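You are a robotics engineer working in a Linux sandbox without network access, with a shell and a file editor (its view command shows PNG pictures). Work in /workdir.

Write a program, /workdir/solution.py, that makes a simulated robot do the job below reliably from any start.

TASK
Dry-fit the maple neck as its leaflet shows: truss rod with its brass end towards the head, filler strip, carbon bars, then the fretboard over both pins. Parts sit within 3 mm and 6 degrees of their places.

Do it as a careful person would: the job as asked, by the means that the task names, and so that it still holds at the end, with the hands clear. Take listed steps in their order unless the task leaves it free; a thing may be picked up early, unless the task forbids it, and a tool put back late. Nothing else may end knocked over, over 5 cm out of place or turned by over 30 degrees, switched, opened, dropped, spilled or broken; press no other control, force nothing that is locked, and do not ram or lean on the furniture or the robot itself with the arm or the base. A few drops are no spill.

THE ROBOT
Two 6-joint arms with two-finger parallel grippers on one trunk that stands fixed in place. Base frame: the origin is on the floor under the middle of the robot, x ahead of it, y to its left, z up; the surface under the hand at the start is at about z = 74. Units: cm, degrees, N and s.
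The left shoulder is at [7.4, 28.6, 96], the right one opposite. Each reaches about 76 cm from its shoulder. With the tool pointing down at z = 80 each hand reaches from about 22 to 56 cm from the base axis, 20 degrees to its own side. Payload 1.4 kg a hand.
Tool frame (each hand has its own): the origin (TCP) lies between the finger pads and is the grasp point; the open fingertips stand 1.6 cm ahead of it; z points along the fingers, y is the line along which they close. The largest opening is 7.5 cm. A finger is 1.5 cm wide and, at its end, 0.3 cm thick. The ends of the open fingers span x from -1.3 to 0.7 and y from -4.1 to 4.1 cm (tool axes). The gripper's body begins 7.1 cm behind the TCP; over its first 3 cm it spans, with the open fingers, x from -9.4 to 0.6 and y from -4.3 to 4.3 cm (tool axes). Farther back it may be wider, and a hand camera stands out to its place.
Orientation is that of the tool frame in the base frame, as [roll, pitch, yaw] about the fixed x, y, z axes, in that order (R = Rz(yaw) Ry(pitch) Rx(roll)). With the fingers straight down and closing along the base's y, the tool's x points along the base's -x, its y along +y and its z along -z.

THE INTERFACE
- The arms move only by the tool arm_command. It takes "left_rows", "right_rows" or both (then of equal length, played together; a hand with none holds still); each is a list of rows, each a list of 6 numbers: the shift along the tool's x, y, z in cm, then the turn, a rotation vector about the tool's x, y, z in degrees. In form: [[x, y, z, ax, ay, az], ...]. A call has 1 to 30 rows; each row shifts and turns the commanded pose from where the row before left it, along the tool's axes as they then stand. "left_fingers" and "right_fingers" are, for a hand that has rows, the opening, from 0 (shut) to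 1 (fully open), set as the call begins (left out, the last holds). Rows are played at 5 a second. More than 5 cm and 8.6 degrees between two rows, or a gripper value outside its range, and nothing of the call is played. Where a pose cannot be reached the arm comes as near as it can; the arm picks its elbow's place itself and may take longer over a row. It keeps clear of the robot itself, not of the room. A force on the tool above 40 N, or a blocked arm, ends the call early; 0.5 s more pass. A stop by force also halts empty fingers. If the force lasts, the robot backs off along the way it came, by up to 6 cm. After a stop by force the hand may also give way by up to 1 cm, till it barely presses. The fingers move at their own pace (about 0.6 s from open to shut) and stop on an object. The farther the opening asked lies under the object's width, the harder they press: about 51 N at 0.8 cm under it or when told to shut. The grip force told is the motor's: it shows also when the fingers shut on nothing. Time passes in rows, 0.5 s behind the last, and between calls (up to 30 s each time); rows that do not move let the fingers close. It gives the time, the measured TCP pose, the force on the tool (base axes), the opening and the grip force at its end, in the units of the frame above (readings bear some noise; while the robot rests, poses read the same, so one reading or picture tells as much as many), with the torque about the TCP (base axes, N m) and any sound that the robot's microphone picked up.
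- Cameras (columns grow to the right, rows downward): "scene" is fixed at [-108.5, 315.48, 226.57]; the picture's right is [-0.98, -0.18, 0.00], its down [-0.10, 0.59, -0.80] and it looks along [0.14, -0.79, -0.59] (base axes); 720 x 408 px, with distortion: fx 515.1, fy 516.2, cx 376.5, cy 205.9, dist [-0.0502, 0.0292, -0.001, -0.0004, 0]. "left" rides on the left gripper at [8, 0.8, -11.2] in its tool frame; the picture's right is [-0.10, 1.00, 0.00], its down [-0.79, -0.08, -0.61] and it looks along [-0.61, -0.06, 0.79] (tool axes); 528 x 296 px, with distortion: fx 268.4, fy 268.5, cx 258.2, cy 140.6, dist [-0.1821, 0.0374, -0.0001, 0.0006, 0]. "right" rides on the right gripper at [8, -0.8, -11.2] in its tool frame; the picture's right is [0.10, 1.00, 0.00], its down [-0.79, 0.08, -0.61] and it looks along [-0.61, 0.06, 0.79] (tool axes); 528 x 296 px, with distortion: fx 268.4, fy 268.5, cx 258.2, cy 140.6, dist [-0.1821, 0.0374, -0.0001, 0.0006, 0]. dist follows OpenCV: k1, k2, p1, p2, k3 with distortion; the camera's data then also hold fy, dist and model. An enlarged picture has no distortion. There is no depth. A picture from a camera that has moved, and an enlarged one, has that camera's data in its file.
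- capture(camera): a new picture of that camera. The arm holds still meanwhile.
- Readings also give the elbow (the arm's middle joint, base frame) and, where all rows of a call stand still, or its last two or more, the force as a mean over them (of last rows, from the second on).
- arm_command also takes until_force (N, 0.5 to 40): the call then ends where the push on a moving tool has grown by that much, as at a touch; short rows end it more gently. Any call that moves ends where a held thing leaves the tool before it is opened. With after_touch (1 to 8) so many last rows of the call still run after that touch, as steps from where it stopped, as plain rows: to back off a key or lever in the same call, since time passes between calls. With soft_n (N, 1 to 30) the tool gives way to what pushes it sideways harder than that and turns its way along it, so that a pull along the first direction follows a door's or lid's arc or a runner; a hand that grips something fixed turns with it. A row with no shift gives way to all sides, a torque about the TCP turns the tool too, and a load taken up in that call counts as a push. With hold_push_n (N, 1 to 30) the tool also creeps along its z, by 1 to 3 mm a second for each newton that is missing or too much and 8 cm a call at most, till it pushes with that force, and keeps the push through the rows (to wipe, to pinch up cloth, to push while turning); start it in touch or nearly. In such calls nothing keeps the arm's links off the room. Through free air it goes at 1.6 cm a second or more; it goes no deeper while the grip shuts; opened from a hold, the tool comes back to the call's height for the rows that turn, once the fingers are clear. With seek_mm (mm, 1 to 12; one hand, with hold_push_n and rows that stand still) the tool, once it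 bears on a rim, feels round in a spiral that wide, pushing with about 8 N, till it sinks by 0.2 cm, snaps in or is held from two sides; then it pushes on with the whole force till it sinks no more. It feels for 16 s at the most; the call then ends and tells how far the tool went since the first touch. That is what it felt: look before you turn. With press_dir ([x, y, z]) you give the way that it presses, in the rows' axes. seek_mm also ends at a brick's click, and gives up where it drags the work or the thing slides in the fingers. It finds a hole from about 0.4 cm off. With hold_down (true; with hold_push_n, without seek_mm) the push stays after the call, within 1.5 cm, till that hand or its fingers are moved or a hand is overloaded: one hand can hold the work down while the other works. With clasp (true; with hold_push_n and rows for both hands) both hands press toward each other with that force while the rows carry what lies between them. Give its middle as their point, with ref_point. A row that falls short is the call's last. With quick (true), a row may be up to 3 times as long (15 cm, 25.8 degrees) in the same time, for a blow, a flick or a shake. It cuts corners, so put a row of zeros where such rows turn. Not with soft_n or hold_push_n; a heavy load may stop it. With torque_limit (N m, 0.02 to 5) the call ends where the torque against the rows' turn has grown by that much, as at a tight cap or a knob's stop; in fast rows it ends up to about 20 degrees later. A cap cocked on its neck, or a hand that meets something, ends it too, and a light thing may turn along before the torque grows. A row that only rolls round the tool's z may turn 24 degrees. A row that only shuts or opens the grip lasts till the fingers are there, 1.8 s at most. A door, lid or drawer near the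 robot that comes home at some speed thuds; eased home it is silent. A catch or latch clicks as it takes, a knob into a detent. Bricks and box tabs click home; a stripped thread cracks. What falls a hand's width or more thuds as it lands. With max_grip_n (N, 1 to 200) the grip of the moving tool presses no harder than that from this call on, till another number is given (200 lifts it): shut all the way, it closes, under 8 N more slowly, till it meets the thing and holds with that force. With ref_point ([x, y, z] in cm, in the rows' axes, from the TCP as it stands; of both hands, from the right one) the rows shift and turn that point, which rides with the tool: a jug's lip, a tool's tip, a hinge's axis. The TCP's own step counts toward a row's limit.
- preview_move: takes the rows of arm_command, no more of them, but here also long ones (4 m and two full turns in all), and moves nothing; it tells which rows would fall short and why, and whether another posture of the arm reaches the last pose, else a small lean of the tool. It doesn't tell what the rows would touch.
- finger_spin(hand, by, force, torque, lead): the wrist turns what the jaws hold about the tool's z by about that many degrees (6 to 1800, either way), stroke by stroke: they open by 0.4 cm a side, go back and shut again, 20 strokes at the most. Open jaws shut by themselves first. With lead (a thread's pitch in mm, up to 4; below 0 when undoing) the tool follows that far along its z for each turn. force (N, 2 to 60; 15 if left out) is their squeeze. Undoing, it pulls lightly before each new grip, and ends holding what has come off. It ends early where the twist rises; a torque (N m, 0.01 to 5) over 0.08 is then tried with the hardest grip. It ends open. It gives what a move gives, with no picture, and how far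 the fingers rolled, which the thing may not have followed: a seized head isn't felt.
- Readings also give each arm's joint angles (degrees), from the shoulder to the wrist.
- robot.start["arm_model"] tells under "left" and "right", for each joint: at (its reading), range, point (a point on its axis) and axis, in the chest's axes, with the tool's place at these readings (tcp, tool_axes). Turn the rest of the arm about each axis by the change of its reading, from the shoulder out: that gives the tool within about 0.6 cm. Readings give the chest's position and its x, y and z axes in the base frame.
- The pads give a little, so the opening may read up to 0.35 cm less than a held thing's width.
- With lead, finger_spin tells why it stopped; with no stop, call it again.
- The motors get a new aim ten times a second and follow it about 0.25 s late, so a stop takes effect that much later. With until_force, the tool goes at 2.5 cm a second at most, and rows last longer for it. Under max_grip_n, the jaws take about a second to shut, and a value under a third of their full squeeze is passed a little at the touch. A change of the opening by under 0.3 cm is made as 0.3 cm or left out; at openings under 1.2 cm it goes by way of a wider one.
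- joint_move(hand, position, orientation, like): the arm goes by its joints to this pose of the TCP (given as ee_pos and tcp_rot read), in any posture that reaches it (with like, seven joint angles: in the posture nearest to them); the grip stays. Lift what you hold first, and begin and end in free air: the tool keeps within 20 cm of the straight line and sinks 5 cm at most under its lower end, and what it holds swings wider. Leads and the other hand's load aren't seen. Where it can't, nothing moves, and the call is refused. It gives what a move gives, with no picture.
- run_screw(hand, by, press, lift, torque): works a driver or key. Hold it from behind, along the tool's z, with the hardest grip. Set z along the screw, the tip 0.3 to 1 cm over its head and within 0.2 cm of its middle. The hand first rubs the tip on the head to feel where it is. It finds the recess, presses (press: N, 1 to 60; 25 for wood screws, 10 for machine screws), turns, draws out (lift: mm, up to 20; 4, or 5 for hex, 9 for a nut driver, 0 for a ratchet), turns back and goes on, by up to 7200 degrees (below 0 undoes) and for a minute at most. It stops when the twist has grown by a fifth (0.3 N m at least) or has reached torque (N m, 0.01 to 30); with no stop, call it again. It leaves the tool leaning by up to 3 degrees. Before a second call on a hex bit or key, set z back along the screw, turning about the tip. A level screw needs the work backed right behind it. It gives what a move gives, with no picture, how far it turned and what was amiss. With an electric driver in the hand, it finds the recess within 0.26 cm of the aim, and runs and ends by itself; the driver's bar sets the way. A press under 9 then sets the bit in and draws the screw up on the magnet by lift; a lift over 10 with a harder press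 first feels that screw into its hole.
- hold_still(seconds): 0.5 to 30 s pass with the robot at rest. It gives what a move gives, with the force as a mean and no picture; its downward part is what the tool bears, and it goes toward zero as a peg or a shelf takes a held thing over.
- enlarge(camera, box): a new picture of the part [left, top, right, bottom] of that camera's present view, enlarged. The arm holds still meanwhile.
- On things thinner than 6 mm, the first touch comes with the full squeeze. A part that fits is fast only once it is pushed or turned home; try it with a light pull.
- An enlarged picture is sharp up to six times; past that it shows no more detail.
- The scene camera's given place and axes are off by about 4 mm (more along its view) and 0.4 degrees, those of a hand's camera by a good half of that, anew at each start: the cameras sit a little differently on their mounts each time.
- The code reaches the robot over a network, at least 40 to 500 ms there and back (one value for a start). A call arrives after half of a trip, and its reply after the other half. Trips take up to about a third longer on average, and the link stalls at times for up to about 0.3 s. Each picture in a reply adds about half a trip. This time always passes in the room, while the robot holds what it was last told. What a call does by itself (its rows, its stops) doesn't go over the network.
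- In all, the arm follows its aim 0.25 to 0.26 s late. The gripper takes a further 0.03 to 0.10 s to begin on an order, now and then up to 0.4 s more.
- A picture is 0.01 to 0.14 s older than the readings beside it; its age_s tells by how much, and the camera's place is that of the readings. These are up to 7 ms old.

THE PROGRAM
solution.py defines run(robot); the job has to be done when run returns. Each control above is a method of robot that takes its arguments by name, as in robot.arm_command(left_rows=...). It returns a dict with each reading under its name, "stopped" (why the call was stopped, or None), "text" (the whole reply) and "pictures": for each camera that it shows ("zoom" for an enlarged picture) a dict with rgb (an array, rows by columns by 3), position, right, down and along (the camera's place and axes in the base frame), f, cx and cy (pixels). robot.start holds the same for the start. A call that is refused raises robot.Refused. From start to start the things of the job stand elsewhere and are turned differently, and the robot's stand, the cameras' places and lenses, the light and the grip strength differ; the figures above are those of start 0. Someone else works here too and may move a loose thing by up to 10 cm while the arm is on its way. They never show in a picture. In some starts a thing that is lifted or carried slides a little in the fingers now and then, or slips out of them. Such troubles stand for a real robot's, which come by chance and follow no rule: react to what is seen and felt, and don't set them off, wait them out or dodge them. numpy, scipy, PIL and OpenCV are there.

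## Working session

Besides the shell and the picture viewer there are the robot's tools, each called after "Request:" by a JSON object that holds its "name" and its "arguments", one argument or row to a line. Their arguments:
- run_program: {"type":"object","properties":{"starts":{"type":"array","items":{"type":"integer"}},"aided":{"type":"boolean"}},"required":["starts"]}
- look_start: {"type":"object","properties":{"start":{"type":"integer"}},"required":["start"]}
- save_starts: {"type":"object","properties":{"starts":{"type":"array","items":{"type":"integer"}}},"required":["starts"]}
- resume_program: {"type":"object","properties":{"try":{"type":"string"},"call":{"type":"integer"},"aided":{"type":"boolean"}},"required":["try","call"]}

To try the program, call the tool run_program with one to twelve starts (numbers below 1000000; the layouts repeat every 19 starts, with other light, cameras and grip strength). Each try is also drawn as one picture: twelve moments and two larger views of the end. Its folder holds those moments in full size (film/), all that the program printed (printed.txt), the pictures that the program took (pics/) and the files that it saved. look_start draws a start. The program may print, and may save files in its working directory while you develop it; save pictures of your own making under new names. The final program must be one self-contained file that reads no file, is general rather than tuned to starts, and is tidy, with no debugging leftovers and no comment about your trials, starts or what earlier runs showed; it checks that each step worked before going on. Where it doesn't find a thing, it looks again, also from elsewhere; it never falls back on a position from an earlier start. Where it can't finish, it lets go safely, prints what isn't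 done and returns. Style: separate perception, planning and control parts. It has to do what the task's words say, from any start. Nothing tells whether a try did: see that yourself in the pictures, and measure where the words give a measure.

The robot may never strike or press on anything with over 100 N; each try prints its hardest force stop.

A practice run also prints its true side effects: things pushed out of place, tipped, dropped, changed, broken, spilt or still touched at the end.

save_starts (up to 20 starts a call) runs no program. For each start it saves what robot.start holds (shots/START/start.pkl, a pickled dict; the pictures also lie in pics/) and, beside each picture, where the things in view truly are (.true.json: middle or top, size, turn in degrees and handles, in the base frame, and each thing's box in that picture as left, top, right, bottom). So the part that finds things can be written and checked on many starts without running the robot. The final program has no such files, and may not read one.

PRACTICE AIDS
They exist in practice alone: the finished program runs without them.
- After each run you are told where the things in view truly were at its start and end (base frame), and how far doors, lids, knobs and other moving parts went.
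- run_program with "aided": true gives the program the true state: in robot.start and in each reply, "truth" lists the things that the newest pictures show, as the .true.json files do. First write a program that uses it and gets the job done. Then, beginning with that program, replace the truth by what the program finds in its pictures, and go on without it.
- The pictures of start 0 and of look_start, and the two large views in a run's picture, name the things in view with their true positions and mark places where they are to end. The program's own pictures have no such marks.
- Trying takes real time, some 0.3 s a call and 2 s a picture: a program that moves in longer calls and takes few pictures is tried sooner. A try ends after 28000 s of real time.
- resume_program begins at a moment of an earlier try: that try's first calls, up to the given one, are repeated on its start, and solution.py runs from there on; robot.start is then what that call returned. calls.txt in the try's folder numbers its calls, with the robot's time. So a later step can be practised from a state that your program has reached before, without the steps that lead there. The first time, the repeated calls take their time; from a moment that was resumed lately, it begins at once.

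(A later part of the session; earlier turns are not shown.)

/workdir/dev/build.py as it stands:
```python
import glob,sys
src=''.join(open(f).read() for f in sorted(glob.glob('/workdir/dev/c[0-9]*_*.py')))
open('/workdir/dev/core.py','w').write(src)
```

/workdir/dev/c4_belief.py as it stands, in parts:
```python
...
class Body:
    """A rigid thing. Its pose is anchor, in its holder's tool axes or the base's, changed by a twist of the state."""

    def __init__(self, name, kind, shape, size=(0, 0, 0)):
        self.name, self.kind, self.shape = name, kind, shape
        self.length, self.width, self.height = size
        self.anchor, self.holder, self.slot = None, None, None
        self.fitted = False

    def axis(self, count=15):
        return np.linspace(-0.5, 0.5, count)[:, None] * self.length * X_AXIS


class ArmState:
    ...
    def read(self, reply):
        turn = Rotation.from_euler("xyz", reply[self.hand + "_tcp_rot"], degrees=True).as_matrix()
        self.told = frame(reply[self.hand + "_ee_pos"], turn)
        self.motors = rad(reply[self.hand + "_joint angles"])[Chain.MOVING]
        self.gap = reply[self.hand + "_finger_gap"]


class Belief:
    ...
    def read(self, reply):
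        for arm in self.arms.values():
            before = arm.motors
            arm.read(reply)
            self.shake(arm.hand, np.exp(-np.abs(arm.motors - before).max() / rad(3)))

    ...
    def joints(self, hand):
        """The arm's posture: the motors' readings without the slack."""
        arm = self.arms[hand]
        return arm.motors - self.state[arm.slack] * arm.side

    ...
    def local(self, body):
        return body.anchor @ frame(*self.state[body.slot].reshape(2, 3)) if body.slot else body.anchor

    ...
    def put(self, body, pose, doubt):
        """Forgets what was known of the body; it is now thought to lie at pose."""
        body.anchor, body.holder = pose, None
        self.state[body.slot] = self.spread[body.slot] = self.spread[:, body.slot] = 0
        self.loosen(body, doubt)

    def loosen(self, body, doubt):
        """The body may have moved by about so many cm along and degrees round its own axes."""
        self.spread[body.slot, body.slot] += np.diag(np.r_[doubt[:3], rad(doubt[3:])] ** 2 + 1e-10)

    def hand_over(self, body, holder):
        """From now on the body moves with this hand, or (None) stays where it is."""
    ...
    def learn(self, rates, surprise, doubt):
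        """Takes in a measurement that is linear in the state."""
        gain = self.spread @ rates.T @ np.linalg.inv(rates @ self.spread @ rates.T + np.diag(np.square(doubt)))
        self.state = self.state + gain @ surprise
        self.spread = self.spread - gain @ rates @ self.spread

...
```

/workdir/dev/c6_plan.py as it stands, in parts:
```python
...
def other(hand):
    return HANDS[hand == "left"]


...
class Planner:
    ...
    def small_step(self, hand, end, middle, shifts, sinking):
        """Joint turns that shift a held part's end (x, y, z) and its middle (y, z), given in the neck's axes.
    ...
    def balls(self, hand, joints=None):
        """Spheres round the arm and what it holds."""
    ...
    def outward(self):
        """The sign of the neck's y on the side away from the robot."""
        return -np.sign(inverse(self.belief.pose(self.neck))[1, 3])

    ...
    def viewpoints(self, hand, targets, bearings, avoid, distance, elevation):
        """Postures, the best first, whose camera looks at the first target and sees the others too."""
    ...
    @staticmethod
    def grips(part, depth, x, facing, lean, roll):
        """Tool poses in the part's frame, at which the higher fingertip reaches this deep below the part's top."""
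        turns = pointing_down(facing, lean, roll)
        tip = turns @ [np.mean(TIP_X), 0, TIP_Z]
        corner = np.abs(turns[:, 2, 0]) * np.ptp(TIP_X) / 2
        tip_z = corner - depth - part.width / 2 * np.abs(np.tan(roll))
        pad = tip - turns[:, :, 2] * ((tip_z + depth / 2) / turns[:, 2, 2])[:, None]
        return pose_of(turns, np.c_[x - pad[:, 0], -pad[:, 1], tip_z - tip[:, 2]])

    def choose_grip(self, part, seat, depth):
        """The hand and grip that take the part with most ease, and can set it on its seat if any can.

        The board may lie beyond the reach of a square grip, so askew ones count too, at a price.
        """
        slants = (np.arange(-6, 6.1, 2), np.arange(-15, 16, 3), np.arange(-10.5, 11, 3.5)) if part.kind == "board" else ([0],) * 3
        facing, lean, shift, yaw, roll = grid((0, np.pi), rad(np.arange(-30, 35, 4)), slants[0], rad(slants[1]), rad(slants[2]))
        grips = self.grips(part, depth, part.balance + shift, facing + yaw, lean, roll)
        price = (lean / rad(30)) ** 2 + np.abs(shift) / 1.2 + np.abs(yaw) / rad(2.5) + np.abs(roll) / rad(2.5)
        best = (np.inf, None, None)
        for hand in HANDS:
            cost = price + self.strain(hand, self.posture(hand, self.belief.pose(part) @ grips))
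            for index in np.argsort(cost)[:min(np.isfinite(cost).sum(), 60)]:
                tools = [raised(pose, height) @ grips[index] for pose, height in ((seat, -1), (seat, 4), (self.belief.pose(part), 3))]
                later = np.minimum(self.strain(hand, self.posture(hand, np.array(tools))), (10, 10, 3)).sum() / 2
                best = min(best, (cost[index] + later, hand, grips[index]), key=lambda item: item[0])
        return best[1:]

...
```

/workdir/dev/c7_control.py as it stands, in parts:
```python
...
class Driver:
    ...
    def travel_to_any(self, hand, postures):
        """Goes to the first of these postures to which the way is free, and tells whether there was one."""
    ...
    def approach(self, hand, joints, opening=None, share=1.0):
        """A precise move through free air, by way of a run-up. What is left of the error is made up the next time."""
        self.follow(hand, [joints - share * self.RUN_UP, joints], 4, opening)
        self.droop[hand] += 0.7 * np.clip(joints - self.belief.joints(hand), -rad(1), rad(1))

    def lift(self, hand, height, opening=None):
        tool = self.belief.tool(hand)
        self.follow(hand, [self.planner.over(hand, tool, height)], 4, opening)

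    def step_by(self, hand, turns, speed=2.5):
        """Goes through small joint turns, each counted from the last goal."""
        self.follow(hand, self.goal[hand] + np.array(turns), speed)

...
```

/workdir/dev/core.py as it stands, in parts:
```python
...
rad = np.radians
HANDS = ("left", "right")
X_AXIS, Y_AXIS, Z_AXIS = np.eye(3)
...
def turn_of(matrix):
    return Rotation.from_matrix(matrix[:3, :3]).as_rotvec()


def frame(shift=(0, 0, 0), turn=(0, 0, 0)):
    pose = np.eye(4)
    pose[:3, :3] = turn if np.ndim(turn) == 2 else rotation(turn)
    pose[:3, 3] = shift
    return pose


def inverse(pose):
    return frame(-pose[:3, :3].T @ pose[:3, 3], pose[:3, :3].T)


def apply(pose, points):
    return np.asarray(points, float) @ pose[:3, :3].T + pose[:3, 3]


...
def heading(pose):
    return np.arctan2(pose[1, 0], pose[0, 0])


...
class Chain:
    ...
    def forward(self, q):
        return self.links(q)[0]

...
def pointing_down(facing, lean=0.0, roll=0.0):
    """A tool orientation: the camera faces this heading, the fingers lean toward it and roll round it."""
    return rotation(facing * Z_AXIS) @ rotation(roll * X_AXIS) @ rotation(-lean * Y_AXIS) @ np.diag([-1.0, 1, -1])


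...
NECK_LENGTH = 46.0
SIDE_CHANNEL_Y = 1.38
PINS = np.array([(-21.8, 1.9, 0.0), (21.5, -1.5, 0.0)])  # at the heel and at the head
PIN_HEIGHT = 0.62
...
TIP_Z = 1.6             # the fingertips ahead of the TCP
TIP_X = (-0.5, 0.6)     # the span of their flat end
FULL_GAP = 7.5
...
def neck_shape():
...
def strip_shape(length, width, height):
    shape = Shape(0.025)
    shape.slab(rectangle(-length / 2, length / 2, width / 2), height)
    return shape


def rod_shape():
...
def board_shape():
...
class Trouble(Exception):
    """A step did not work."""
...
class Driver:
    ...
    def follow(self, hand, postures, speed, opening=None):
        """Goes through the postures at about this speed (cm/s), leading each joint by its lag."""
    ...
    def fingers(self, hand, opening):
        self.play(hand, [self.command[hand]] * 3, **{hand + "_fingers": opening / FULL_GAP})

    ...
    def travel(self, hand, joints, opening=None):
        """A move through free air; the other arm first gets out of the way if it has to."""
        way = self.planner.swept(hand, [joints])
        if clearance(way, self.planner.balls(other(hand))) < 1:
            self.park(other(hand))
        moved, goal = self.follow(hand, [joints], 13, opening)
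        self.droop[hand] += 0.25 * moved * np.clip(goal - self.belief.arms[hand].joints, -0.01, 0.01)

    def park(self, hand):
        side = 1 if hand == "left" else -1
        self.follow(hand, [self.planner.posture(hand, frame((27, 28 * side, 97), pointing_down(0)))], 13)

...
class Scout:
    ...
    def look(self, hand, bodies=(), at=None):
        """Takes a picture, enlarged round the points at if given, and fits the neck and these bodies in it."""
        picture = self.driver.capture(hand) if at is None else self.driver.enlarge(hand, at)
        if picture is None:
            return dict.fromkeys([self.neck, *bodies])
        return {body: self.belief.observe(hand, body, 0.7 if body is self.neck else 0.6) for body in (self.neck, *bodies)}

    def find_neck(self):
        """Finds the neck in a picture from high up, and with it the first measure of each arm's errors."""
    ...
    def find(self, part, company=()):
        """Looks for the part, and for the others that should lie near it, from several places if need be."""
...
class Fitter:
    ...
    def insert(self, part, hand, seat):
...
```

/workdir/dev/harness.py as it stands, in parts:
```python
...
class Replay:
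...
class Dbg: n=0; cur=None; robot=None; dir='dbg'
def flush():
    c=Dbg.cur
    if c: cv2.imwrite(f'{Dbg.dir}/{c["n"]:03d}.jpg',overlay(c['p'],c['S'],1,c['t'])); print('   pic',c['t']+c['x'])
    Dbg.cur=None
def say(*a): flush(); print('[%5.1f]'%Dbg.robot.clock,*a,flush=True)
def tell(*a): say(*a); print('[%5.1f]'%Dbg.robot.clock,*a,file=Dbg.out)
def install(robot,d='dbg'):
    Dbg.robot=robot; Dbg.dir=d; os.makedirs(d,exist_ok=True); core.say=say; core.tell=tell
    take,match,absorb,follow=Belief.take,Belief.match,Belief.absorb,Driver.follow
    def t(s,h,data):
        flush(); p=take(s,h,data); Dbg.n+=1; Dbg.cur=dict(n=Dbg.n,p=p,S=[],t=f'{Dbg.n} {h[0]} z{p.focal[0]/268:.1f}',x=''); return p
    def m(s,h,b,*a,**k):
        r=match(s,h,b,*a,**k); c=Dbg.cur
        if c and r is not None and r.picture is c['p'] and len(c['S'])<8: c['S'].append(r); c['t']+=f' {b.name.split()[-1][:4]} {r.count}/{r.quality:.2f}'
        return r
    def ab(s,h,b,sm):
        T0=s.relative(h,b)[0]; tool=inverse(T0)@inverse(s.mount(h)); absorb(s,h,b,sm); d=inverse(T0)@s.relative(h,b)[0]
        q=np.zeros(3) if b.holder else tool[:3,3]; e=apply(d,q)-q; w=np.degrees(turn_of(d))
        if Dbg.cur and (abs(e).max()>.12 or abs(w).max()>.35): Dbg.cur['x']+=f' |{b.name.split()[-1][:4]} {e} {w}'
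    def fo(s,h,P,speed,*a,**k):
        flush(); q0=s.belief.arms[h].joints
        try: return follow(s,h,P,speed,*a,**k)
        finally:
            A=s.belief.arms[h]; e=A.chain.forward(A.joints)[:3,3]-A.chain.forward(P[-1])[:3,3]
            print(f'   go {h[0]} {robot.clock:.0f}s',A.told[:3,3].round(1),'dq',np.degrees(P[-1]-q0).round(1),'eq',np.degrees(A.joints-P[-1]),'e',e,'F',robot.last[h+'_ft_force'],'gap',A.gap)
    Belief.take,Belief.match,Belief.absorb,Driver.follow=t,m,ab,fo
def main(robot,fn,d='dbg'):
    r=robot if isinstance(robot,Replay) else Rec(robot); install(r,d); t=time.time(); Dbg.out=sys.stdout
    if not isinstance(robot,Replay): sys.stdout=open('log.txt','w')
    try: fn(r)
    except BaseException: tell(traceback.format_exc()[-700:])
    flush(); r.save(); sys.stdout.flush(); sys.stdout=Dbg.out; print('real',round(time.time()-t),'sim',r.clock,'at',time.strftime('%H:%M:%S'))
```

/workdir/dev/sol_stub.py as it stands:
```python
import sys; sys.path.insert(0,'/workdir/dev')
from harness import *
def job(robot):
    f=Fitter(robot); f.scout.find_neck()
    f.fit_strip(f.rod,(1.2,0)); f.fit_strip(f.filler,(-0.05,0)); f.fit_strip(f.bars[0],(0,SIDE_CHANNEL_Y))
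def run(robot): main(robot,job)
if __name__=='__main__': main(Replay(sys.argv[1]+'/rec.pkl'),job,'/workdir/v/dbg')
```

View /workdir/v/s.png

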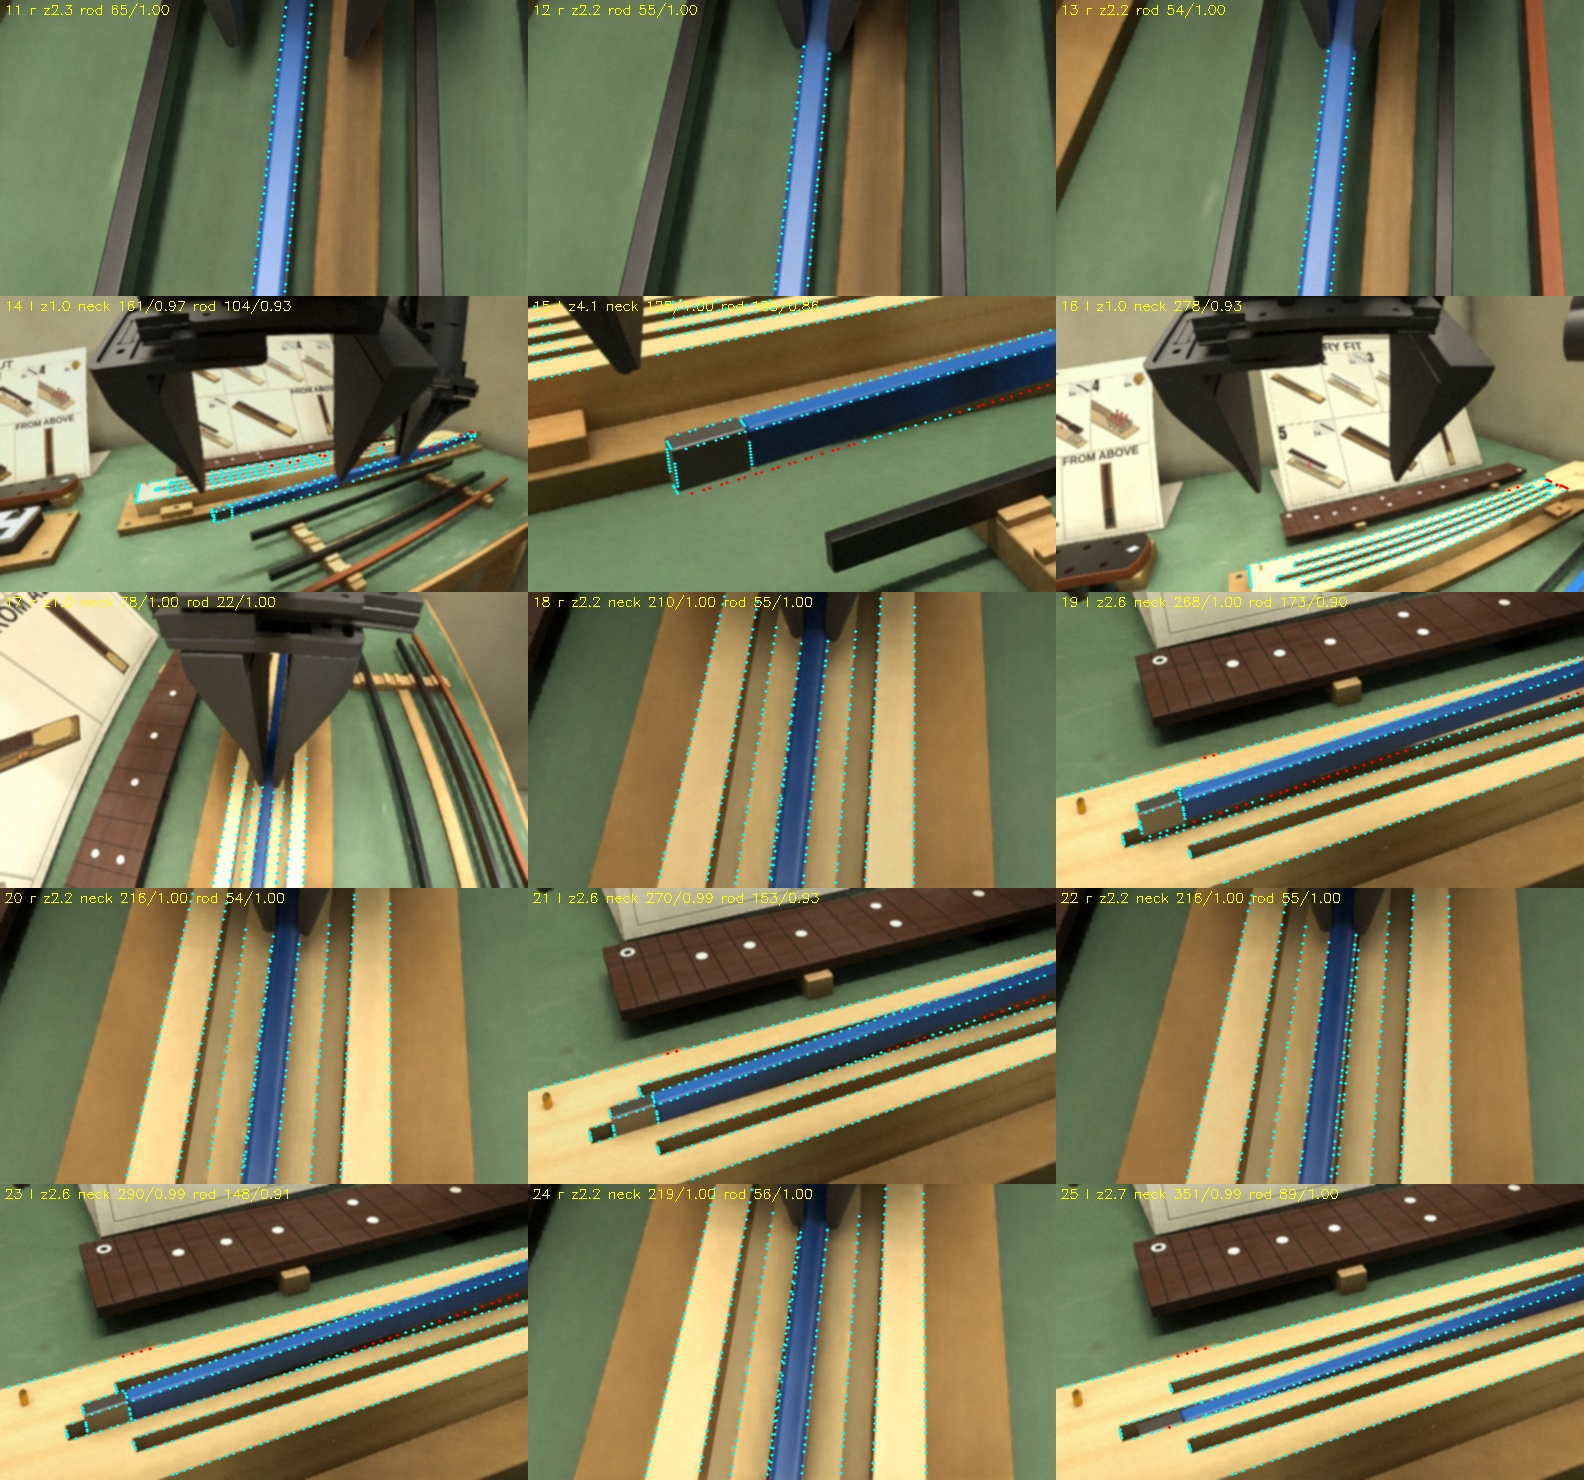

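```bash
cd /workdir && cp dev/c9_job.py dev/old_job.txt && python3 - <<'E'
import re
s=open('dev/c4_belief.py').read()
old=s[s.index('    def __init__(self, name, kind, shape, size=(0, 0, 0)):'):s.index('    def axis(self, count=15):')]
new='''    def __init__(self, name, kind, shape, size=(0, 0, 0), seat=(0, 0, 0), depth=0.0, balance=0.0):
        self.name, self.kind, self.shape = name, kind, shape
        self.length, self.width, self.height = size
        self.seat = np.array(seat, float)  # where its origin belongs, in the neck's axes
        self.depth = depth                 # how far the fingertips reach down its sides
        self.balance = balance             # the x of its centre of mass
        self.anchor, self.holder, self.slot = None, None, None
        self.fitted = False

'''
open('dev/c4_belief.py','w').write(s.replace(old,new))
s=open('dev/c6_plan.py').read()
s=s.replace('def grips(part, depth, x, facing, lean, roll):','def grips(part, x, facing, lean, roll):').replace('corner - depth - part.width','corner - part.depth - part.width').replace('(tip_z + depth / 2)','(tip_z + part.depth / 2)')
s=s.replace('def choose_grip(self, part, seat, depth):','def choose_grip(self, part):').replace('self.grips(part, depth, part.balance','self.grips(part, part.balance')
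s=s.replace('        best = (np.inf, None, None)\n','        seat, best = self.belief.pose(self.neck) @ frame((*part.seat[:2], 1)), (np.inf, None, None)\n')
open('dev/c6_plan.py','w').write(s)
s=open('dev/harness.py').read()
old=s[s.index('    def fo(s,h,P,speed'):s.index('    Belief.take,Belief.match')]
new='''    def fo(s,h,P,speed,*a,**k):
        flush(); q0=s.belief.joints(h)
        try: return follow(s,h,P,speed,*a,**k)
        finally:
            A=s.belief.arms[h]; q=s.belief.joints(h); e=A.chain.forward(q)[:3,3]-A.chain.forward(np.array(P[-1]))[:3,3]
            if hasattr(robot,'last'): print(f'   go {h[0]} {robot.clock:.0f}s #{len(robot.log)}',A.told[:3,3].round(1),'dq',np.degrees(P[-1]-q0).round(1),'eq',np.degrees(q-P[-1]).round(1),'e',e,'F',robot.last.get(h+'_ft_force'),'gap',A.gap)
'''
open('dev/harness.py','w').write(s.replace(old,new))
E
cat > dev/c9_job.py <<'E'


# ======================================================================================
# The job: one hand works on a part while the other hand's camera watches one of its ends
# ======================================================================================

class Handling:
    def __init__(self, scout, part, hand):
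        self.scout, self.belief, self.planner, self.driver = scout, scout.belief, scout.planner, scout.driver
        self.neck, self.part, self.hand, self.watcher = scout.neck, part, hand, other(hand)
        self.end = 1  # the sign of the part's x at the watched end

    def face(self, pose):
        """Chooses the end that the watcher can reach best when the part has this pose."""
        shoulder = self.belief.arms[self.watcher].chain.points[0]
        self.end = int(np.sign(apply(inverse(pose), shoulder + 20 * X_AXIS)[0]))

    def post(self, hand, pose, end, avoid):
        """Brings this hand's camera to where it sees one end of the part aslant."""
        targets = apply(pose, end * (self.part.length / 2 - np.array([[3], [11]])) * X_AXIS)
        bearings = heading(pose) + (end < 0) * np.pi + rad([70, -70])
        elevation = 50 if self.part.kind == "board" else 40
        return self.driver.travel_to_any(hand, self.planner.viewpoints(hand, targets, bearings, avoid, 23, elevation))

    def watch(self, hand, end, span):
        """An enlarged picture of one end of the part."""
        points = [(end * (self.part.length / 2 - x), y, 0) for x in np.linspace(-1.5, span, 8) for y in (-3.2, 3.2)]
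        return self.scout.look(hand, [self.part], apply(self.belief.pose(self.part), points))[0]

    def peek(self):
        """An enlarged picture of the part at the fingers, from the working hand."""
        tool = inverse(self.belief.pose(self.part)) @ self.belief.tool(self.hand)
        points = [(tool[0, 3] + np.sign(tool[0, 0]) * x, y, 0) for x in (0, 2, 4, 5.5) for y in (-3.6, 3.6)]
        return self.scout.look(self.hand, [self.part], apply(self.belief.pose(self.part), points))[0]

    def look_closely(self):
        """Measures the part with both cameras, first widely, then closely; tells whether it was there."""
        verdicts = [self.scout.look(hand, [self.part])[0] for hand in (self.watcher, self.hand)]
        verdicts.append(self.watch(self.watcher, self.end, 8))
        say('see', verdicts)
        return any(verdicts) and verdicts[-1] is not False

    def check_hold(self):
        if not -0.3 < self.belief.arms[self.hand].gap - self.part.width < 0.3 + 0.1 * self.part.width:
            raise Trouble(f"the {self.part.name} is not in the fingers")


class Pick(Handling):
    def run(self, grip):
        belief, planner, driver, part, hand = self.belief, self.planner, self.driver, self.part, self.hand
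        over = planner.over(hand, belief.pose(part) @ grip, 6)
        driver.travel(hand, over, FULL_GAP)
        self.face(belief.pose(part))
        self.post(self.watcher, belief.pose(part), self.end,
                  planner.balls(hand, np.array([over, planner.over(hand, belief.pose(part) @ grip, 0)])))
        belief.loosen(part, (0.3, 0.1, 0.02, 0.3, 0.03, 0.3))
        if not self.look_closely():
            part.anchor = None
            raise Trouble(f"the {part.name} is no longer where it was")
        self.reach_down(grip)
        driver.fingers(hand, 0)
        say('gap', belief.arms[hand].gap)
        self.check_hold()
        self.take_hold()
        self.peek()
        driver.lift(hand, 6)
        self.check_hold()
        belief.loosen(part, (0.1, 0.02, 0.05, 0.5, 1.0, 0.3))
        self.peek()
        self.look_closely()
        error = belief.local(part) @ grip
        tell(part.name, 'in hand', belief.arms[hand].gap, (inverse(belief.local(part)) @ inverse(grip))[:3, 3], np.degrees(turn_of(error)))

    def reach_down(self, grip):
        """Brings the open fingers to either side of the part."""
        belief, part, hand = self.belief, self.part, self.hand
        opening = min(part.width + 1.9, FULL_GAP) if part.kind != "board" else FULL_GAP
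        for height in (1.5, 0, 0, 0, 0, 0):
            self.driver.approach(hand, self.planner.over(hand, belief.pose(part) @ grip, height), opening)
            if not self.peek():
                part.anchor = None
                raise Trouble(f"the {part.name} is no longer where it was")
            tip = apply(inverse(belief.pose(part)) @ belief.tool(hand), TIP_Z * Z_AXIS)
            miss = np.abs(tip - apply(grip, TIP_Z * Z_AXIS))
            say('grasp miss', tip - apply(grip, TIP_Z * Z_AXIS))
            if (miss < (0.5, 0.15, 0.08)).all():
                return
        if (miss > (1.0, 0.4, 0.2)).any():
            raise Trouble(f"the fingers did not get to the {part.name}")

    def take_hold(self):
        """The part now rides with the hand; a strip is squared up between the pads."""
        belief, part = self.belief, self.part
        belief.hand_over(part, self.hand)
        belief.loosen(part, (0.08, 0.3, 0.06, 4, 0.3, 2))
        if part.kind != "board":
            closing = belief.local(part)[1]  # the tool's y in the part's axes, and the part's offset along it
            rates = np.zeros((3, len(belief.state)))
            rates[:, part.slot] = np.eye(6)[[1, 3, 5]]
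            surprise = np.sign(closing[1]) * np.array([-closing[3], closing[2], -closing[0]])
            belief.learn(rates, surprise, (0.03, rad(1.0), rad(0.3)))


class Placing(Handling):
    """Sets a held part down on the neck aslant, one end first. It is steered by that end and by its middle."""

    def __init__(self, scout, part):
        super().__init__(scout, part, part.holder)
        self.face(self.belief.pose(self.neck))
        self.lead = -1 if part.kind == "rod" else self.end
        ends = (PINS if part.kind == "board" else part.axis(2))[::-self.lead]
        self.marks = np.array([ends[0], ends.mean(axis=0), ends[1]]) - part.height * Z_AXIS

    def standing(self):
        """For the underside's leading end, middle and other end: the offset from its place, and the height over the neck."""
        pose = inverse(self.belief.pose(self.neck)) @ self.belief.pose(self.part)
        return apply(pose, self.marks) - (self.marks + self.part.seat) * (1, 1, 0)

    def slanted(self, x, y, end, middle):
        """The part's pose with these offsets from its place, and these heights of its leading end and its middle."""
        pitch = (middle - end) / self.marks[0, 0]
        shift = (*self.part.seat[:2] + (x, y), middle)
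        return self.belief.pose(self.neck) @ frame(shift, pitch * Y_AXIS) @ frame(self.part.height * Z_AXIS)

    def tool_for(self, pose):
        return pose @ inverse(self.belief.local(self.part))

    def tips_below(self):
        """How far the lowest fingertip reaches below the part's underside."""
        half = self.belief.arms[self.hand].gap / 2
        tips = apply(inverse(self.belief.local(self.part)), [(x, y, TIP_Z) for x in TIP_X for y in (-half, half)])
        return -tips[:, 2].min() - self.part.height

    def measure(self, tag=''):
        self.check_hold()
        verdicts = [self.peek(), self.watch(self.watcher, self.end, 14)]
        if False in verdicts:
            self.belief.loosen(self.part, (0.8, 0.05, 0.2, 1, 3, 0.5))
            self.look_closely()
            verdicts = [self.peek(), self.watch(self.watcher, self.end, 14)]
        tell(tag, ''.join('-' if v is None else 'yn'[not v] for v in verdicts), self.standing().ravel())
        if not any(verdicts):
            raise Trouble(f"the {self.part.name} does not show in the fingers")
        return self.standing()

    def carry(self, *where):
        """Brings the part over its place, and the watcher beside it."""
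        tool = self.tool_for(self.slanted(*where))
        postures = np.array([self.planner.over(self.hand, tool, height) for height in (3.5, 0)])
        self.driver.travel(self.hand, postures[0])
        self.check_hold()
        self.post(self.watcher, self.slanted(*where), self.end, self.planner.balls(self.hand, postures))
        self.belief.loosen(self.part, (0.3, 0.02, 0.05, 0.5, 1.0, 0.2))
        self.look_closely()

    def hover(self, x, y, end, middle):
        for _ in range(4):
            self.driver.approach(self.hand, self.planner.over(self.hand, self.tool_for(self.slanted(x, y, end, middle)), 0))
            now = self.measure('hover')
            if (np.abs(now[:2] - [(x, y, end), (x, y, middle)]) < [(0.3, 0.2, 0.3), (0.3, 0.15, 0.25)]).all():
                break
        return now

    def steer(self, shift, sway=(0, 0, 0, 0, 0), swings=(0,), sinking=False, tag=''):
        """Shifts the leading end (x, y, z) and the middle (y, z) by so much, swaying to and fro on the way."""
        end, middle = apply(self.belief.pose(self.part), self.marks[:2])
        onward = self.planner.small_step(self.hand, end, middle, shift, sinking)
        aside = self.planner.small_step(self.hand, end, middle, sway, False)
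        shares = np.linspace(0, 1, len(swings) + 1)[1:]
        self.driver.step_by(self.hand, np.outer(shares, onward) + np.outer(swings, aside))
        self.belief.loosen(self.part, (0.08, 0.01, 0.04, 0.3, 0.4, 0.1))
        return self.measure(tag)

    def let_go(self):
        self.belief.hand_over(self.part, None)
        self.driver.fingers(self.hand, min(self.belief.arms[self.hand].gap + 0.9 + 0.2 * self.part.width, FULL_GAP))
        self.driver.lift(self.hand, 6)
        self.driver.fingers(self.hand, FULL_GAP)


class StripPlacing(Placing):
    def run(self):
        where = (-0.4 * self.lead, 0, 0.5, 1.2)
        self.carry(*where)
        for _ in range(3):
            now = self.enter(self.hover(*where))
            if now[0, 2] < -0.15 and self.sink(now):
                self.let_go()
                return
            self.driver.lift(self.hand, 2.5)
            self.belief.loosen(self.part, (0.1, 0.01, 0.05, 0.3, 1.0, 0.1))
            self.measure('lifted')
        raise Trouble(f"the {self.part.name} did not go into its channel")

    def enter(self, now):
        """Dips the leading end into the channel, a little short of the channel's end."""
        now = self.steer((-0.4 * self.lead - now[0, 0], -now[0, 1], -0.4 - now[0, 2], -now[1, 1], 0), tag='dip')
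        for width in (0.25, 0.4):
            if now[0, 2] < -0.2:
                break
            now = self.steer((0, -now[0, 1], -0.1, -now[1, 1], 0), (0, width, 0, 0, 0), (1, -1, 0.5, 0), tag='sway')
        return now

    def sink(self, now):
        """Slides the strip to its place and lowers it till the fingertips stand on the neck."""
        snug = 0.1 * self.lead * (self.part.kind == "bar")
        now = self.steer((snug - now[0, 0], 0, -0.4 - now[0, 2], -now[1, 1], 0), tag='slid')
        deepest = self.tips_below()
        for _ in range(2):
            shift = (snug - now[0, 0], 0, deepest - 0.3 - now[0, 2], -now[1, 1], deepest - 0.2 - now[1, 2])
            now = self.steer(shift, (0, 0, 0, 0.12, 0), (1, -1, 1, -1, 0.5, 0), True, tag='sunk %.2f' % deepest)
            if now[:, 2].max() < -0.1:
                return True
        return False


class BoardPlacing(Placing):
    def run(self):
        if self.tips_below() > 0.15:
            return self.set_down()
        where = (0, 0, PIN_HEIGHT + 0.35, PIN_HEIGHT + 0.8)
        self.carry(*where)
        for _ in range(4):
            now = self.first_pin(self.hover(*where))
            if now[0, 2] < PIN_HEIGHT - 0.25 and self.second_pin(now):
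                self.let_go()
                return
            self.driver.lift(self.hand, 2.5)
            self.belief.loosen(self.part, (0.1, 0.02, 0.05, 0.5, 1.0, 0.3))
            self.measure('lifted')
        raise Trouble("the fretboard did not go over its pins")

    def first_pin(self, now):
        for _ in range(3):
            if np.abs(now[0, :2]).max() < 0.07:
                break
            now = self.steer((-now[0, 0], -now[0, 1], PIN_HEIGHT + 0.2 - now[0, 2], -now[1, 1], 0), tag='aim')
        now = self.steer((-now[0, 0], -now[0, 1], 0.1 - now[0, 2], -now[1, 1], 0), tag='dip')
        for _ in range(3):
            if now[0, 2] < PIN_HEIGHT - 0.25:
                break
            now = self.steer((-now[0, 0], -now[0, 1], -0.05, -now[1, 1], 0), (0, 0.2, 0, 0, 0), (1, -1, 0.5, 0), tag='sway')
        return now

    def second_pin(self, now):
        for _ in range(3):
            shift = (0, 0, -0.1 - now[0, 2], -now[1, 1], -0.15 - now[1, 2])
            now = self.steer(shift, (0, 0, 0, 0.12, 0), (1, -1, 1, -1, 0.5, 0), True, tag='sunk %.2f' % self.tips_below())
            if now[:, 2].max() < PIN_HEIGHT - 0.25:
                return True
        return False

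    def set_down(self):
        """Lays the board on the neck beside its place, on one pin and overhanging, to be gripped anew."""
        side = -self.planner.outward()
        self.lead = -side * np.sign(PINS[0, 1]) * -1
        x = 2.2 * np.sign(PINS[np.argmax(side * PINS[:, 1]), 0])
        level = (x, 0.5 * side, 1.6, 1.6)
        self.carry(*level)
        now = self.hover(*level)
        for _ in range(3):
            shift = (0, 0.5 * side - now[0, 1], 0.1 - now[0, 2], 0.5 * side - now[1, 1], 0.1 - now[1, 2])
            now = self.steer(shift, sinking=True, tag='laid %.2f' % self.tips_below())
            if now[1, 2] < PIN_HEIGHT:
                break
        self.let_go()


class Fitter:
    def __init__(self, robot):
        self.neck = Body("neck", "neck", neck_shape())
        filler, bar = (40.6, 0.6, 0.6), (37.0, 0.5, 1.0)
        self.parts = [
            Body("truss rod", "rod", rod_shape(), (43.3, 0.6, 1.0), (1.2, 0, -0.6), 0.45),
            Body("filler strip", "filler", strip_shape(*filler), filler, (-0.08, 0, 0), 0.3),
            Body("first carbon bar", "bar", strip_shape(*bar), bar, (0, SIDE_CHANNEL_Y, 0), 0.45),
            Body("second carbon bar", "bar", strip_shape(*bar), bar, (0, -SIDE_CHANNEL_Y, 0), 0.45),
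            Body("fretboard", "board", board_shape(), (NECK_LENGTH, 5.25, 0.6), (0, 0, 0.6), 0.52, -0.95)]
        self.belief = Belief(robot.start, [self.neck, *self.parts])
        self.planner = Planner(self.belief, self.neck)
        self.driver = Driver(robot, self.belief, self.planner)
        self.scout = Scout(self.belief, self.planner, self.driver, self.neck)

    def fit(self, part):
        for _ in range(3):
            if part.anchor is None:
                company = [body for body in self.parts[:-1] if body.anchor is None and body is not part]
                self.scout.find(part, company)
            hand, grip = self.planner.choose_grip(part)
            if hand is None:
                raise Trouble(f"the {part.name} is out of reach")
            tell(part.name, hand, self.belief.pose(part)[:3, 3], 'grip', grip[:3, 3], np.degrees(turn_of(grip @ inverse(frame(turn=pointing_down(np.pi * (grip[0, 0] > 0)))))))
            Pick(self.scout, part, hand).run(grip)
            placing = (BoardPlacing if part.kind == "board" else StripPlacing)(self.scout, part)
            staged = part.kind == "board" and placing.tips_below() > 0.15
            placing.run()
            if part.kind != "board":
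                part.fitted = True
                self.belief.put(part, self.belief.pose(self.neck) @ frame(part.seat), (0.1, 0.03, 0.03, 1, 0.1, 0.1))
                self.scout.look(hand)
                return
            self.belief.loosen(part, (0.1, 0.1, 0.2, 2, 0.5, 0.3))
            placing.look_closely()
            placing.watch(placing.watcher, -placing.end, 10)
            tell('left', placing.standing().ravel())
            if not staged:
                return

    def run(self):
        self.scout.find_neck()
        for part in self.parts:
            self.fit(part)
        for hand in HANDS:
            self.driver.park(hand)
E
python3 dev/build.py && cat > solution.py <<'E'
import sys; sys.path.insert(0,'/workdir/dev')
from harness import *
def job(robot):
    Fitter(robot).run()
def run(robot): main(robot,job)
if __name__=='__main__': main(Replay(sys.argv[1]+'/rec.pkl'),job,'/workdir/v/dbg')
E
cp solution.py dev/sol_stub.py; python3 -c "
import sys; sys.path.insert(0,'dev'); import core; print('ok')"; python3 -m pyflakes dev/core.py 2>&1 | grep -v "say\|tell" | head
```

```text
ok
python3.13: No module named pyflakes
```

```bash
cd /workdir && sed -i '/self.lead = -side \* np.sign/d' dev/c9_job.py && python3 dev/build.py
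```

```text
(no output)
```

Request:
{"name": "run_program", "arguments": {
  "starts": [0,1,4,5],
  "aided": true
}}

```text
start 0: the program ran to its end; ended at 100 s after 66 calls; force stops 0; side effects: none; picture: runs/012_start0/film.png
truly, at the start (base frame, cm): truss rod middle [30.7, -10.5, 75.7], turned -96.0 degrees; mahogany filler strip middle [24.7, -9.8, 75.5], turned -96.0 degrees; carbon bar middle [27.7, -10.3, 75.7], turned -96.0 degrees; carbon bar middle [33.6, -11.7, 75.7], turned -96.0 degrees; slotted fretboard middle [56.1, 0.8, 75.5], turned -87.0 degrees; strip rest middle [29.2, -10.0, 74.7], turned -96.0 degrees; tuner bushing middle [26.5, 35.5, 75.6], turned -5.0 degrees; fretboard rest middle [56.1, 0.8, 74.6], turned -87.0 degrees; tuner bushing middle [26.5, 38.7, 75.6], turned -22.0 degrees; tuner bushing middle [26.5, 41.9, 75.6], turned -39.0 degrees; bushing block middle [26.5, 43.5, 74.8], turned -90.0 degrees; slotted bone nut middle [31.8, 43.5, 74.5], turned -86.0 degrees
truly, at the end (base frame, cm): truss rod middle [44.0, -1.4, 76.8], turned -90.0 degrees; mahogany filler strip middle [24.5, -9.9, 75.5], turned -96.0 degrees; carbon bar middle [27.5, -10.3, 75.7], turned -96.0 degrees; carbon bar middle [33.4, -11.7, 75.7], turned -96.0 degrees; slotted fretboard middle [56.1, 0.8, 75.5], turned -87.0 degrees; strip rest middle [29.0, -10.1, 74.7], turned -96.0 degrees; fretboard rest middle [56.1, 0.8, 74.6], turned -87.0 degrees; bushing block middle [26.5, 43.5, 74.8], turned -90.0 degrees; neck leaflet middle [72.6, -6.2, 87.3], turned -90.0 degrees
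[ 13.8] truss rod right [31.05 -9.89 76.11] grip [ 0.1 -0.   1.2] [0. 6. 0.]
[ 45.2] truss rod in hand 0.51 [ 0.02  0.   -0.04] [0.68 0.3  0.01]
[ 55.1] hover yy [ 0.55 -0.3   0.14  0.53 -0.25  0.93  0.52 -0.19  1.72]
[ 58.4] hover yy [ 0.59 -0.11  0.1   0.58 -0.19  0.84  0.56 -0.28  1.58]
[ 61.9] hover yy [0.49 0.13 0.57 0.48 0.12 1.28 0.47 0.11 1.99]
[ 64.2] dip yy [ 0.19 -0.16 -0.12  0.14 -0.09  1.33  0.09 -0.03  2.79]
[ 68.1] sway yy [-0.01 -0.36 -0.13 -0.05 -0.29  1.21 -0.09 -0.22  2.55]
[ 72.8] sway yy [ 0.19 -0.02 -0.48  0.14 -0.03  1.08  0.08 -0.05  2.63]
[ 74.7] slid yy [ 0.13 -0.04 -0.51  0.08  0.02  0.97  0.03  0.07  2.45]
[ 79.7] sunk -0.48 yy [ 0.21 -0.   -0.86  0.2   0.02 -0.53  0.2   0.04 -0.2 ]
[ 86.3] filler strip right [25.31 -9.05 75.75] grip [ 0.22 -0.    1.38] [ 0. 10.  0.]
[ 99.7] ore.py", line 1099, in approach
    self.follow(hand, [joints - share * self.RUN_UP, joints], 4, opening)
    ~~~~~~~~~~~^^^^^^^^^^^^^^^^^^^^^^^^^^^^^^^^^^^^^^^^^^^^^^^^^^^^^^^^^^
  File "/workdir/dev/harness.py", line 55, in fo
    try: return follow(s,h,P,speed,*a,**k)
                ~~~~~~^^^^^^^^^^^^^^^^^^^^
  File "/workdir/dev/core.py", line 1068, in follow
    self.play(hand, commands[1:] + commands[-1:], **options)
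    ~~~~~~~~~^^^^^^^^^^^^^^^^^^^^^^^^^^^^^^^^^^^^^^^^^^^^^^^
  File "/workdir/dev/core.py", line 1037, in play
    raise Trouble(f"the {hand} arm did not finish a move: {reply['stopped'] or 'out of reach'}")
core.Trouble: the right arm did not finish a move: out of reach

real 149 sim 99.7 at 01:30:24

start 1: the program ran to its end; ended at 54 s after 29 calls; force stops 0; side effects: core rod is still touched; picture: runs/012_start1/film.png
truly, at the start (base frame, cm): truss rod middle [31.2, -19.8, 75.7], turned -137.0 degrees; mahogany filler strip middle [27.1, -15.4, 75.5], turned -137.0 degrees; carbon bar middle [29.1, -17.7, 75.7], turned -137.0 degrees; carbon bar middle [32.6, -22.6, 75.7], turned -137.0 degrees; slotted fretboard middle [44.4, -41.7, 75.5], turned -135.0 degrees; fretboard rest middle [44.4, -41.7, 74.6], turned -135.0 degrees; strip rest middle [30.4, -18.5, 74.7], turned -137.0 degrees; neck leaflet middle [57.5, -50.6, 87.3], turned -134.0 degrees; tuner bushing middle [50.9, 6.4, 75.6], turned -50.0 degrees; tuner bushing middle [53.2, 8.6, 75.6], turned -67.0 degrees; tuner bushing middle [55.4, 10.9, 75.6], turned -84.0 degrees; bushing block middle [56.6, 12.0, 74.8], turned -135.0 degrees; tuner bushing middle [57.7, 13.2, 75.6], turned -101.0 degrees; slotted bone nut middle [60.3, 8.3, 74.5], turned -131.0 degrees; tuner bushing middle [60.0, 15.4, 75.6], turned -118.0 degrees
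truly, at the end (base frame, cm): truss rod middle [31.9, -19.3, 80.7], turned -136.0 degrees; mahogany filler strip middle [27.1, -15.4, 75.5], turned -137.0 degrees; carbon bar middle [29.1, -17.7, 75.7], turned -137.0 degrees; carbon bar middle [32.6, -22.6, 75.7], turned -137.0 degrees; slotted fretboard middle [44.4, -41.7, 75.5], turned -135.0 degrees; strip rest middle [30.4, -18.5, 74.7], turned -137.0 degrees; fretboard rest middle [44.4, -41.7, 74.6], turned -135.0 degrees; tuner bushing middle [50.9, 6.4, 75.6], turned -50.0 degrees; tuner bushing middle [53.2, 8.6, 75.6], turned -67.0 degrees; slotted bone nut middle [60.3, 8.3, 74.5], turned -131.0 degrees; bushing block middle [56.6, 12.0, 74.8], turned -135.0 degrees; neck leaflet middle [57.5, -50.6, 87.3], turned -134.0 degrees
[ 19.5] truss rod right [ 32.42 -17.9   76.14] grip [ 0.75 -0.    1.21] [ 0. 26.  0.]
[ 48.1] truss rod in hand 0.52 [-0.48  0.   -0.13] [-0.29 -1.35 -0.47]
[ 54.1] s.py", line 63, in main
    try: fn(r)
         ~~^^^
  File "solution.py", line 4, in job
    Fitter(robot).run()
    ~~~~~~~~~~~~~~~~~^^
  File "/workdir/dev/core.py", line 1541, in run
    self.fit(part)
    ~~~~~~~~^^^^^^
  File "/workdir/dev/core.py", line 1525, in fit
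    placing.run()
    ~~~~~~~~~~~^^
  File "/workdir/dev/core.py", line 1414, in run
    self.carry(*where)
    ~~~~~~~~~~^^^^^^^^
  File "/workdir/dev/core.py", line 1380, in carry
    self.driver.travel(self.hand, postures[0])
    ~~~~~~~~~~~~~~~~~~^^^^^^^^^^^^^^^^^^^^^^^^
  File "/workdir/dev/core.py", line 1082, in travel
    raise Trouble(f"the {hand} arm has no free way")
core.Trouble: the right arm has no free way

real 75 sim 54.1 at 01:29:10

start 4: the program ran to its end; ended at 24 s after 12 calls; force stops 0; side effects: none; picture: runs/012_start4/film.png
truly, at the start (base frame, cm): truss rod middle [39.5, -3.1, 75.7], turned -40.0 degrees; mahogany filler strip middle [35.6, -7.7, 75.5], turned -40.0 degrees; carbon bar middle [37.6, -5.5, 75.7], turned -40.0 degrees; carbon bar middle [42.0, -1.4, 75.7], turned -40.0 degrees; slotted fretboard middle [46.4, 25.9, 75.5], turned -48.0 degrees; strip rest middle [38.2, -4.1, 74.7], turned -40.0 degrees; fretboard rest middle [46.4, 25.9, 74.6], turned -48.0 degrees; neck leaflet middle [61.3, 33.3, 87.3], turned -44.0 degrees
truly, at the end (base frame, cm): truss rod middle [39.5, -3.1, 75.7], turned -40.0 degrees; mahogany filler strip middle [35.6, -7.7, 75.5], turned -40.0 degrees; carbon bar middle [37.6, -5.5, 75.7], turned -40.0 degrees; carbon bar middle [42.0, -1.4, 75.7], turned -40.0 degrees; slotted fretboard middle [46.4, 25.9, 75.5], turned -48.0 degrees; strip rest middle [38.2, -4.1, 74.7], turned -40.0 degrees; fretboard rest middle [46.4, 25.9, 74.6], turned -48.0 degrees; neck leaflet middle [61.3, 33.3, 87.3], turned -44.0 degrees
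[ 14.2] truss rod left [38.86 -3.89 76.12] grip [-0.1 -0.   1.2] [ 0. -6.  0.]
[ 24.1] GAP)
    ~~~~~~~~~~~~~^^^^^^^^^^^^^^^^^^^^^^
  File "/workdir/dev/core.py", line 1083, in travel
    self.follow(hand, route, 14, opening)
    ~~~~~~~~~~~^^^^^^^^^^^^^^^^^^^^^^^^^^
  File "/workdir/dev/harness.py", line 55, in fo
    try: return follow(s,h,P,speed,*a,**k)
                ~~~~~~^^^^^^^^^^^^^^^^^^^^
  File "/workdir/dev/core.py", line 1068, in follow
    self.play(hand, commands[1:] + commands[-1:], **options)
    ~~~~~~~~~^^^^^^^^^^^^^^^^^^^^^^^^^^^^^^^^^^^^^^^^^^^^^^^
  File "/workdir/dev/core.py", line 1037, in play
    raise Trouble(f"the {hand} arm did not finish a move: {reply['stopped'] or 'out of reach'}")
core.Trouble: the left arm did not finish a move: out of reach

real 35 sim 24.1 at 01:28:31

start 5: the program ran to its end; ended at 98 s after 66 calls; force stops 0; side effects: none; picture: runs/012_start5/film.png
truly, at the start (base frame, cm): truss rod middle [40.7, -17.2, 75.7], turned -83.0 degrees; mahogany filler strip middle [34.7, -17.9, 75.5], turned -83.0 degrees; carbon bar middle [37.7, -17.6, 75.7], turned -83.0 degrees; carbon bar middle [43.8, -17.6, 75.7], turned -83.0 degrees; slotted fretboard middle [65.0, -15.0, 75.5], turned -91.0 degrees; strip rest middle [39.2, -17.0, 74.7], turned -83.0 degrees; tuner bushing middle [36.5, 25.5, 75.6], turned -5.0 degrees; tuner bushing middle [36.5, 28.7, 75.6], turned -22.0 degrees; tuner bushing middle [36.5, 31.9, 75.6], turned -39.0 degrees; fretboard rest middle [65.0, -15.0, 74.6], turned -91.0 degrees; bushing block middle [36.5, 33.5, 74.8], turned -90.0 degrees; tuner bushing middle [36.5, 35.1, 75.6], turned -56.0 degrees; slotted bone nut middle [41.8, 33.5, 74.5], turned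 -86.0 degrees
truly, at the end (base frame, cm): truss rod middle [54.0, -11.4, 76.8], turned -90.0 degrees; mahogany filler strip middle [34.5, -17.9, 75.5], turned -83.0 degrees; carbon bar middle [37.5, -17.6, 75.7], turned -83.0 degrees; carbon bar middle [43.6, -17.7, 75.7], turned -83.0 degrees; slotted fretboard middle [65.0, -15.0, 75.5], turned -91.0 degrees; fretboard rest middle [65.0, -15.0, 74.6], turned -91.0 degrees; strip rest middle [39.0, -17.0, 74.7], turned -83.0 degrees; neck leaflet middle [80.8, -14.6, 87.3], turned -90.0 degrees; bushing block middle [36.5, 33.5, 74.8], turned -90.0 degrees
[ 13.4] truss rod right [ 41.08 -17.58  76.13] grip [ 0.2  -0.    1.19] [0. 6. 0.]
[ 55.4] truss rod in hand 0.49 [0.29 0.01 0.13] [-0.15  0.13  0.15]
[ 64.7] hover yy [ 0.46 -0.05  0.    0.45 -0.07  0.9   0.43 -0.08  1.79]
[ 68.1] hover yy [ 0.44 -0.17  0.1   0.43 -0.14  0.92  0.41 -0.11  1.74]
[ 71.8] hover yy [0.48 0.29 0.52 0.47 0.29 1.18 0.46 0.3  1.84]
[ 75.6] hover yy [0.29 0.26 0.84 0.28 0.18 1.44 0.27 0.1  2.05]
[ 77.9] dip yy [ 0.55 -0.06 -0.71  0.5  -0.07  0.79  0.45 -0.08  2.28]
[ 80.1] slid yy [ 0.16 -0.05 -0.92  0.11 -0.08  0.49  0.07 -0.12  1.9 ]
[ 85.4] sunk -0.75 yy [ 0.19 -0.11 -0.84  0.19 -0.01 -0.74  0.19  0.1  -0.64]
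[ 98.2] ~~~~~~~~~~~~~~~~~~~^^^^^^^^^^^^^^^^
  File "/workdir/dev/core.py", line 1090, in travel_to_any
    self.follow(hand, route, 14, FULL_GAP)
    ~~~~~~~~~~~^^^^^^^^^^^^^^^^^^^^^^^^^^^
  File "/workdir/dev/harness.py", line 55, in fo
    try: return follow(s,h,P,speed,*a,**k)
                ~~~~~~^^^^^^^^^^^^^^^^^^^^
  File "/workdir/dev/core.py", line 1068, in follow
    self.play(hand, commands[1:] + commands[-1:], **options)
    ~~~~~~~~~^^^^^^^^^^^^^^^^^^^^^^^^^^^^^^^^^^^^^^^^^^^^^^^
  File "/workdir/dev/core.py", line 1037, in play
    raise Trouble(f"the {hand} arm did not finish a move: {reply['stopped'] or 'out of reach'}")
core.Trouble: the left arm did not finish a move: out of reach

real 148 sim 98.2 at 01:30:23
```

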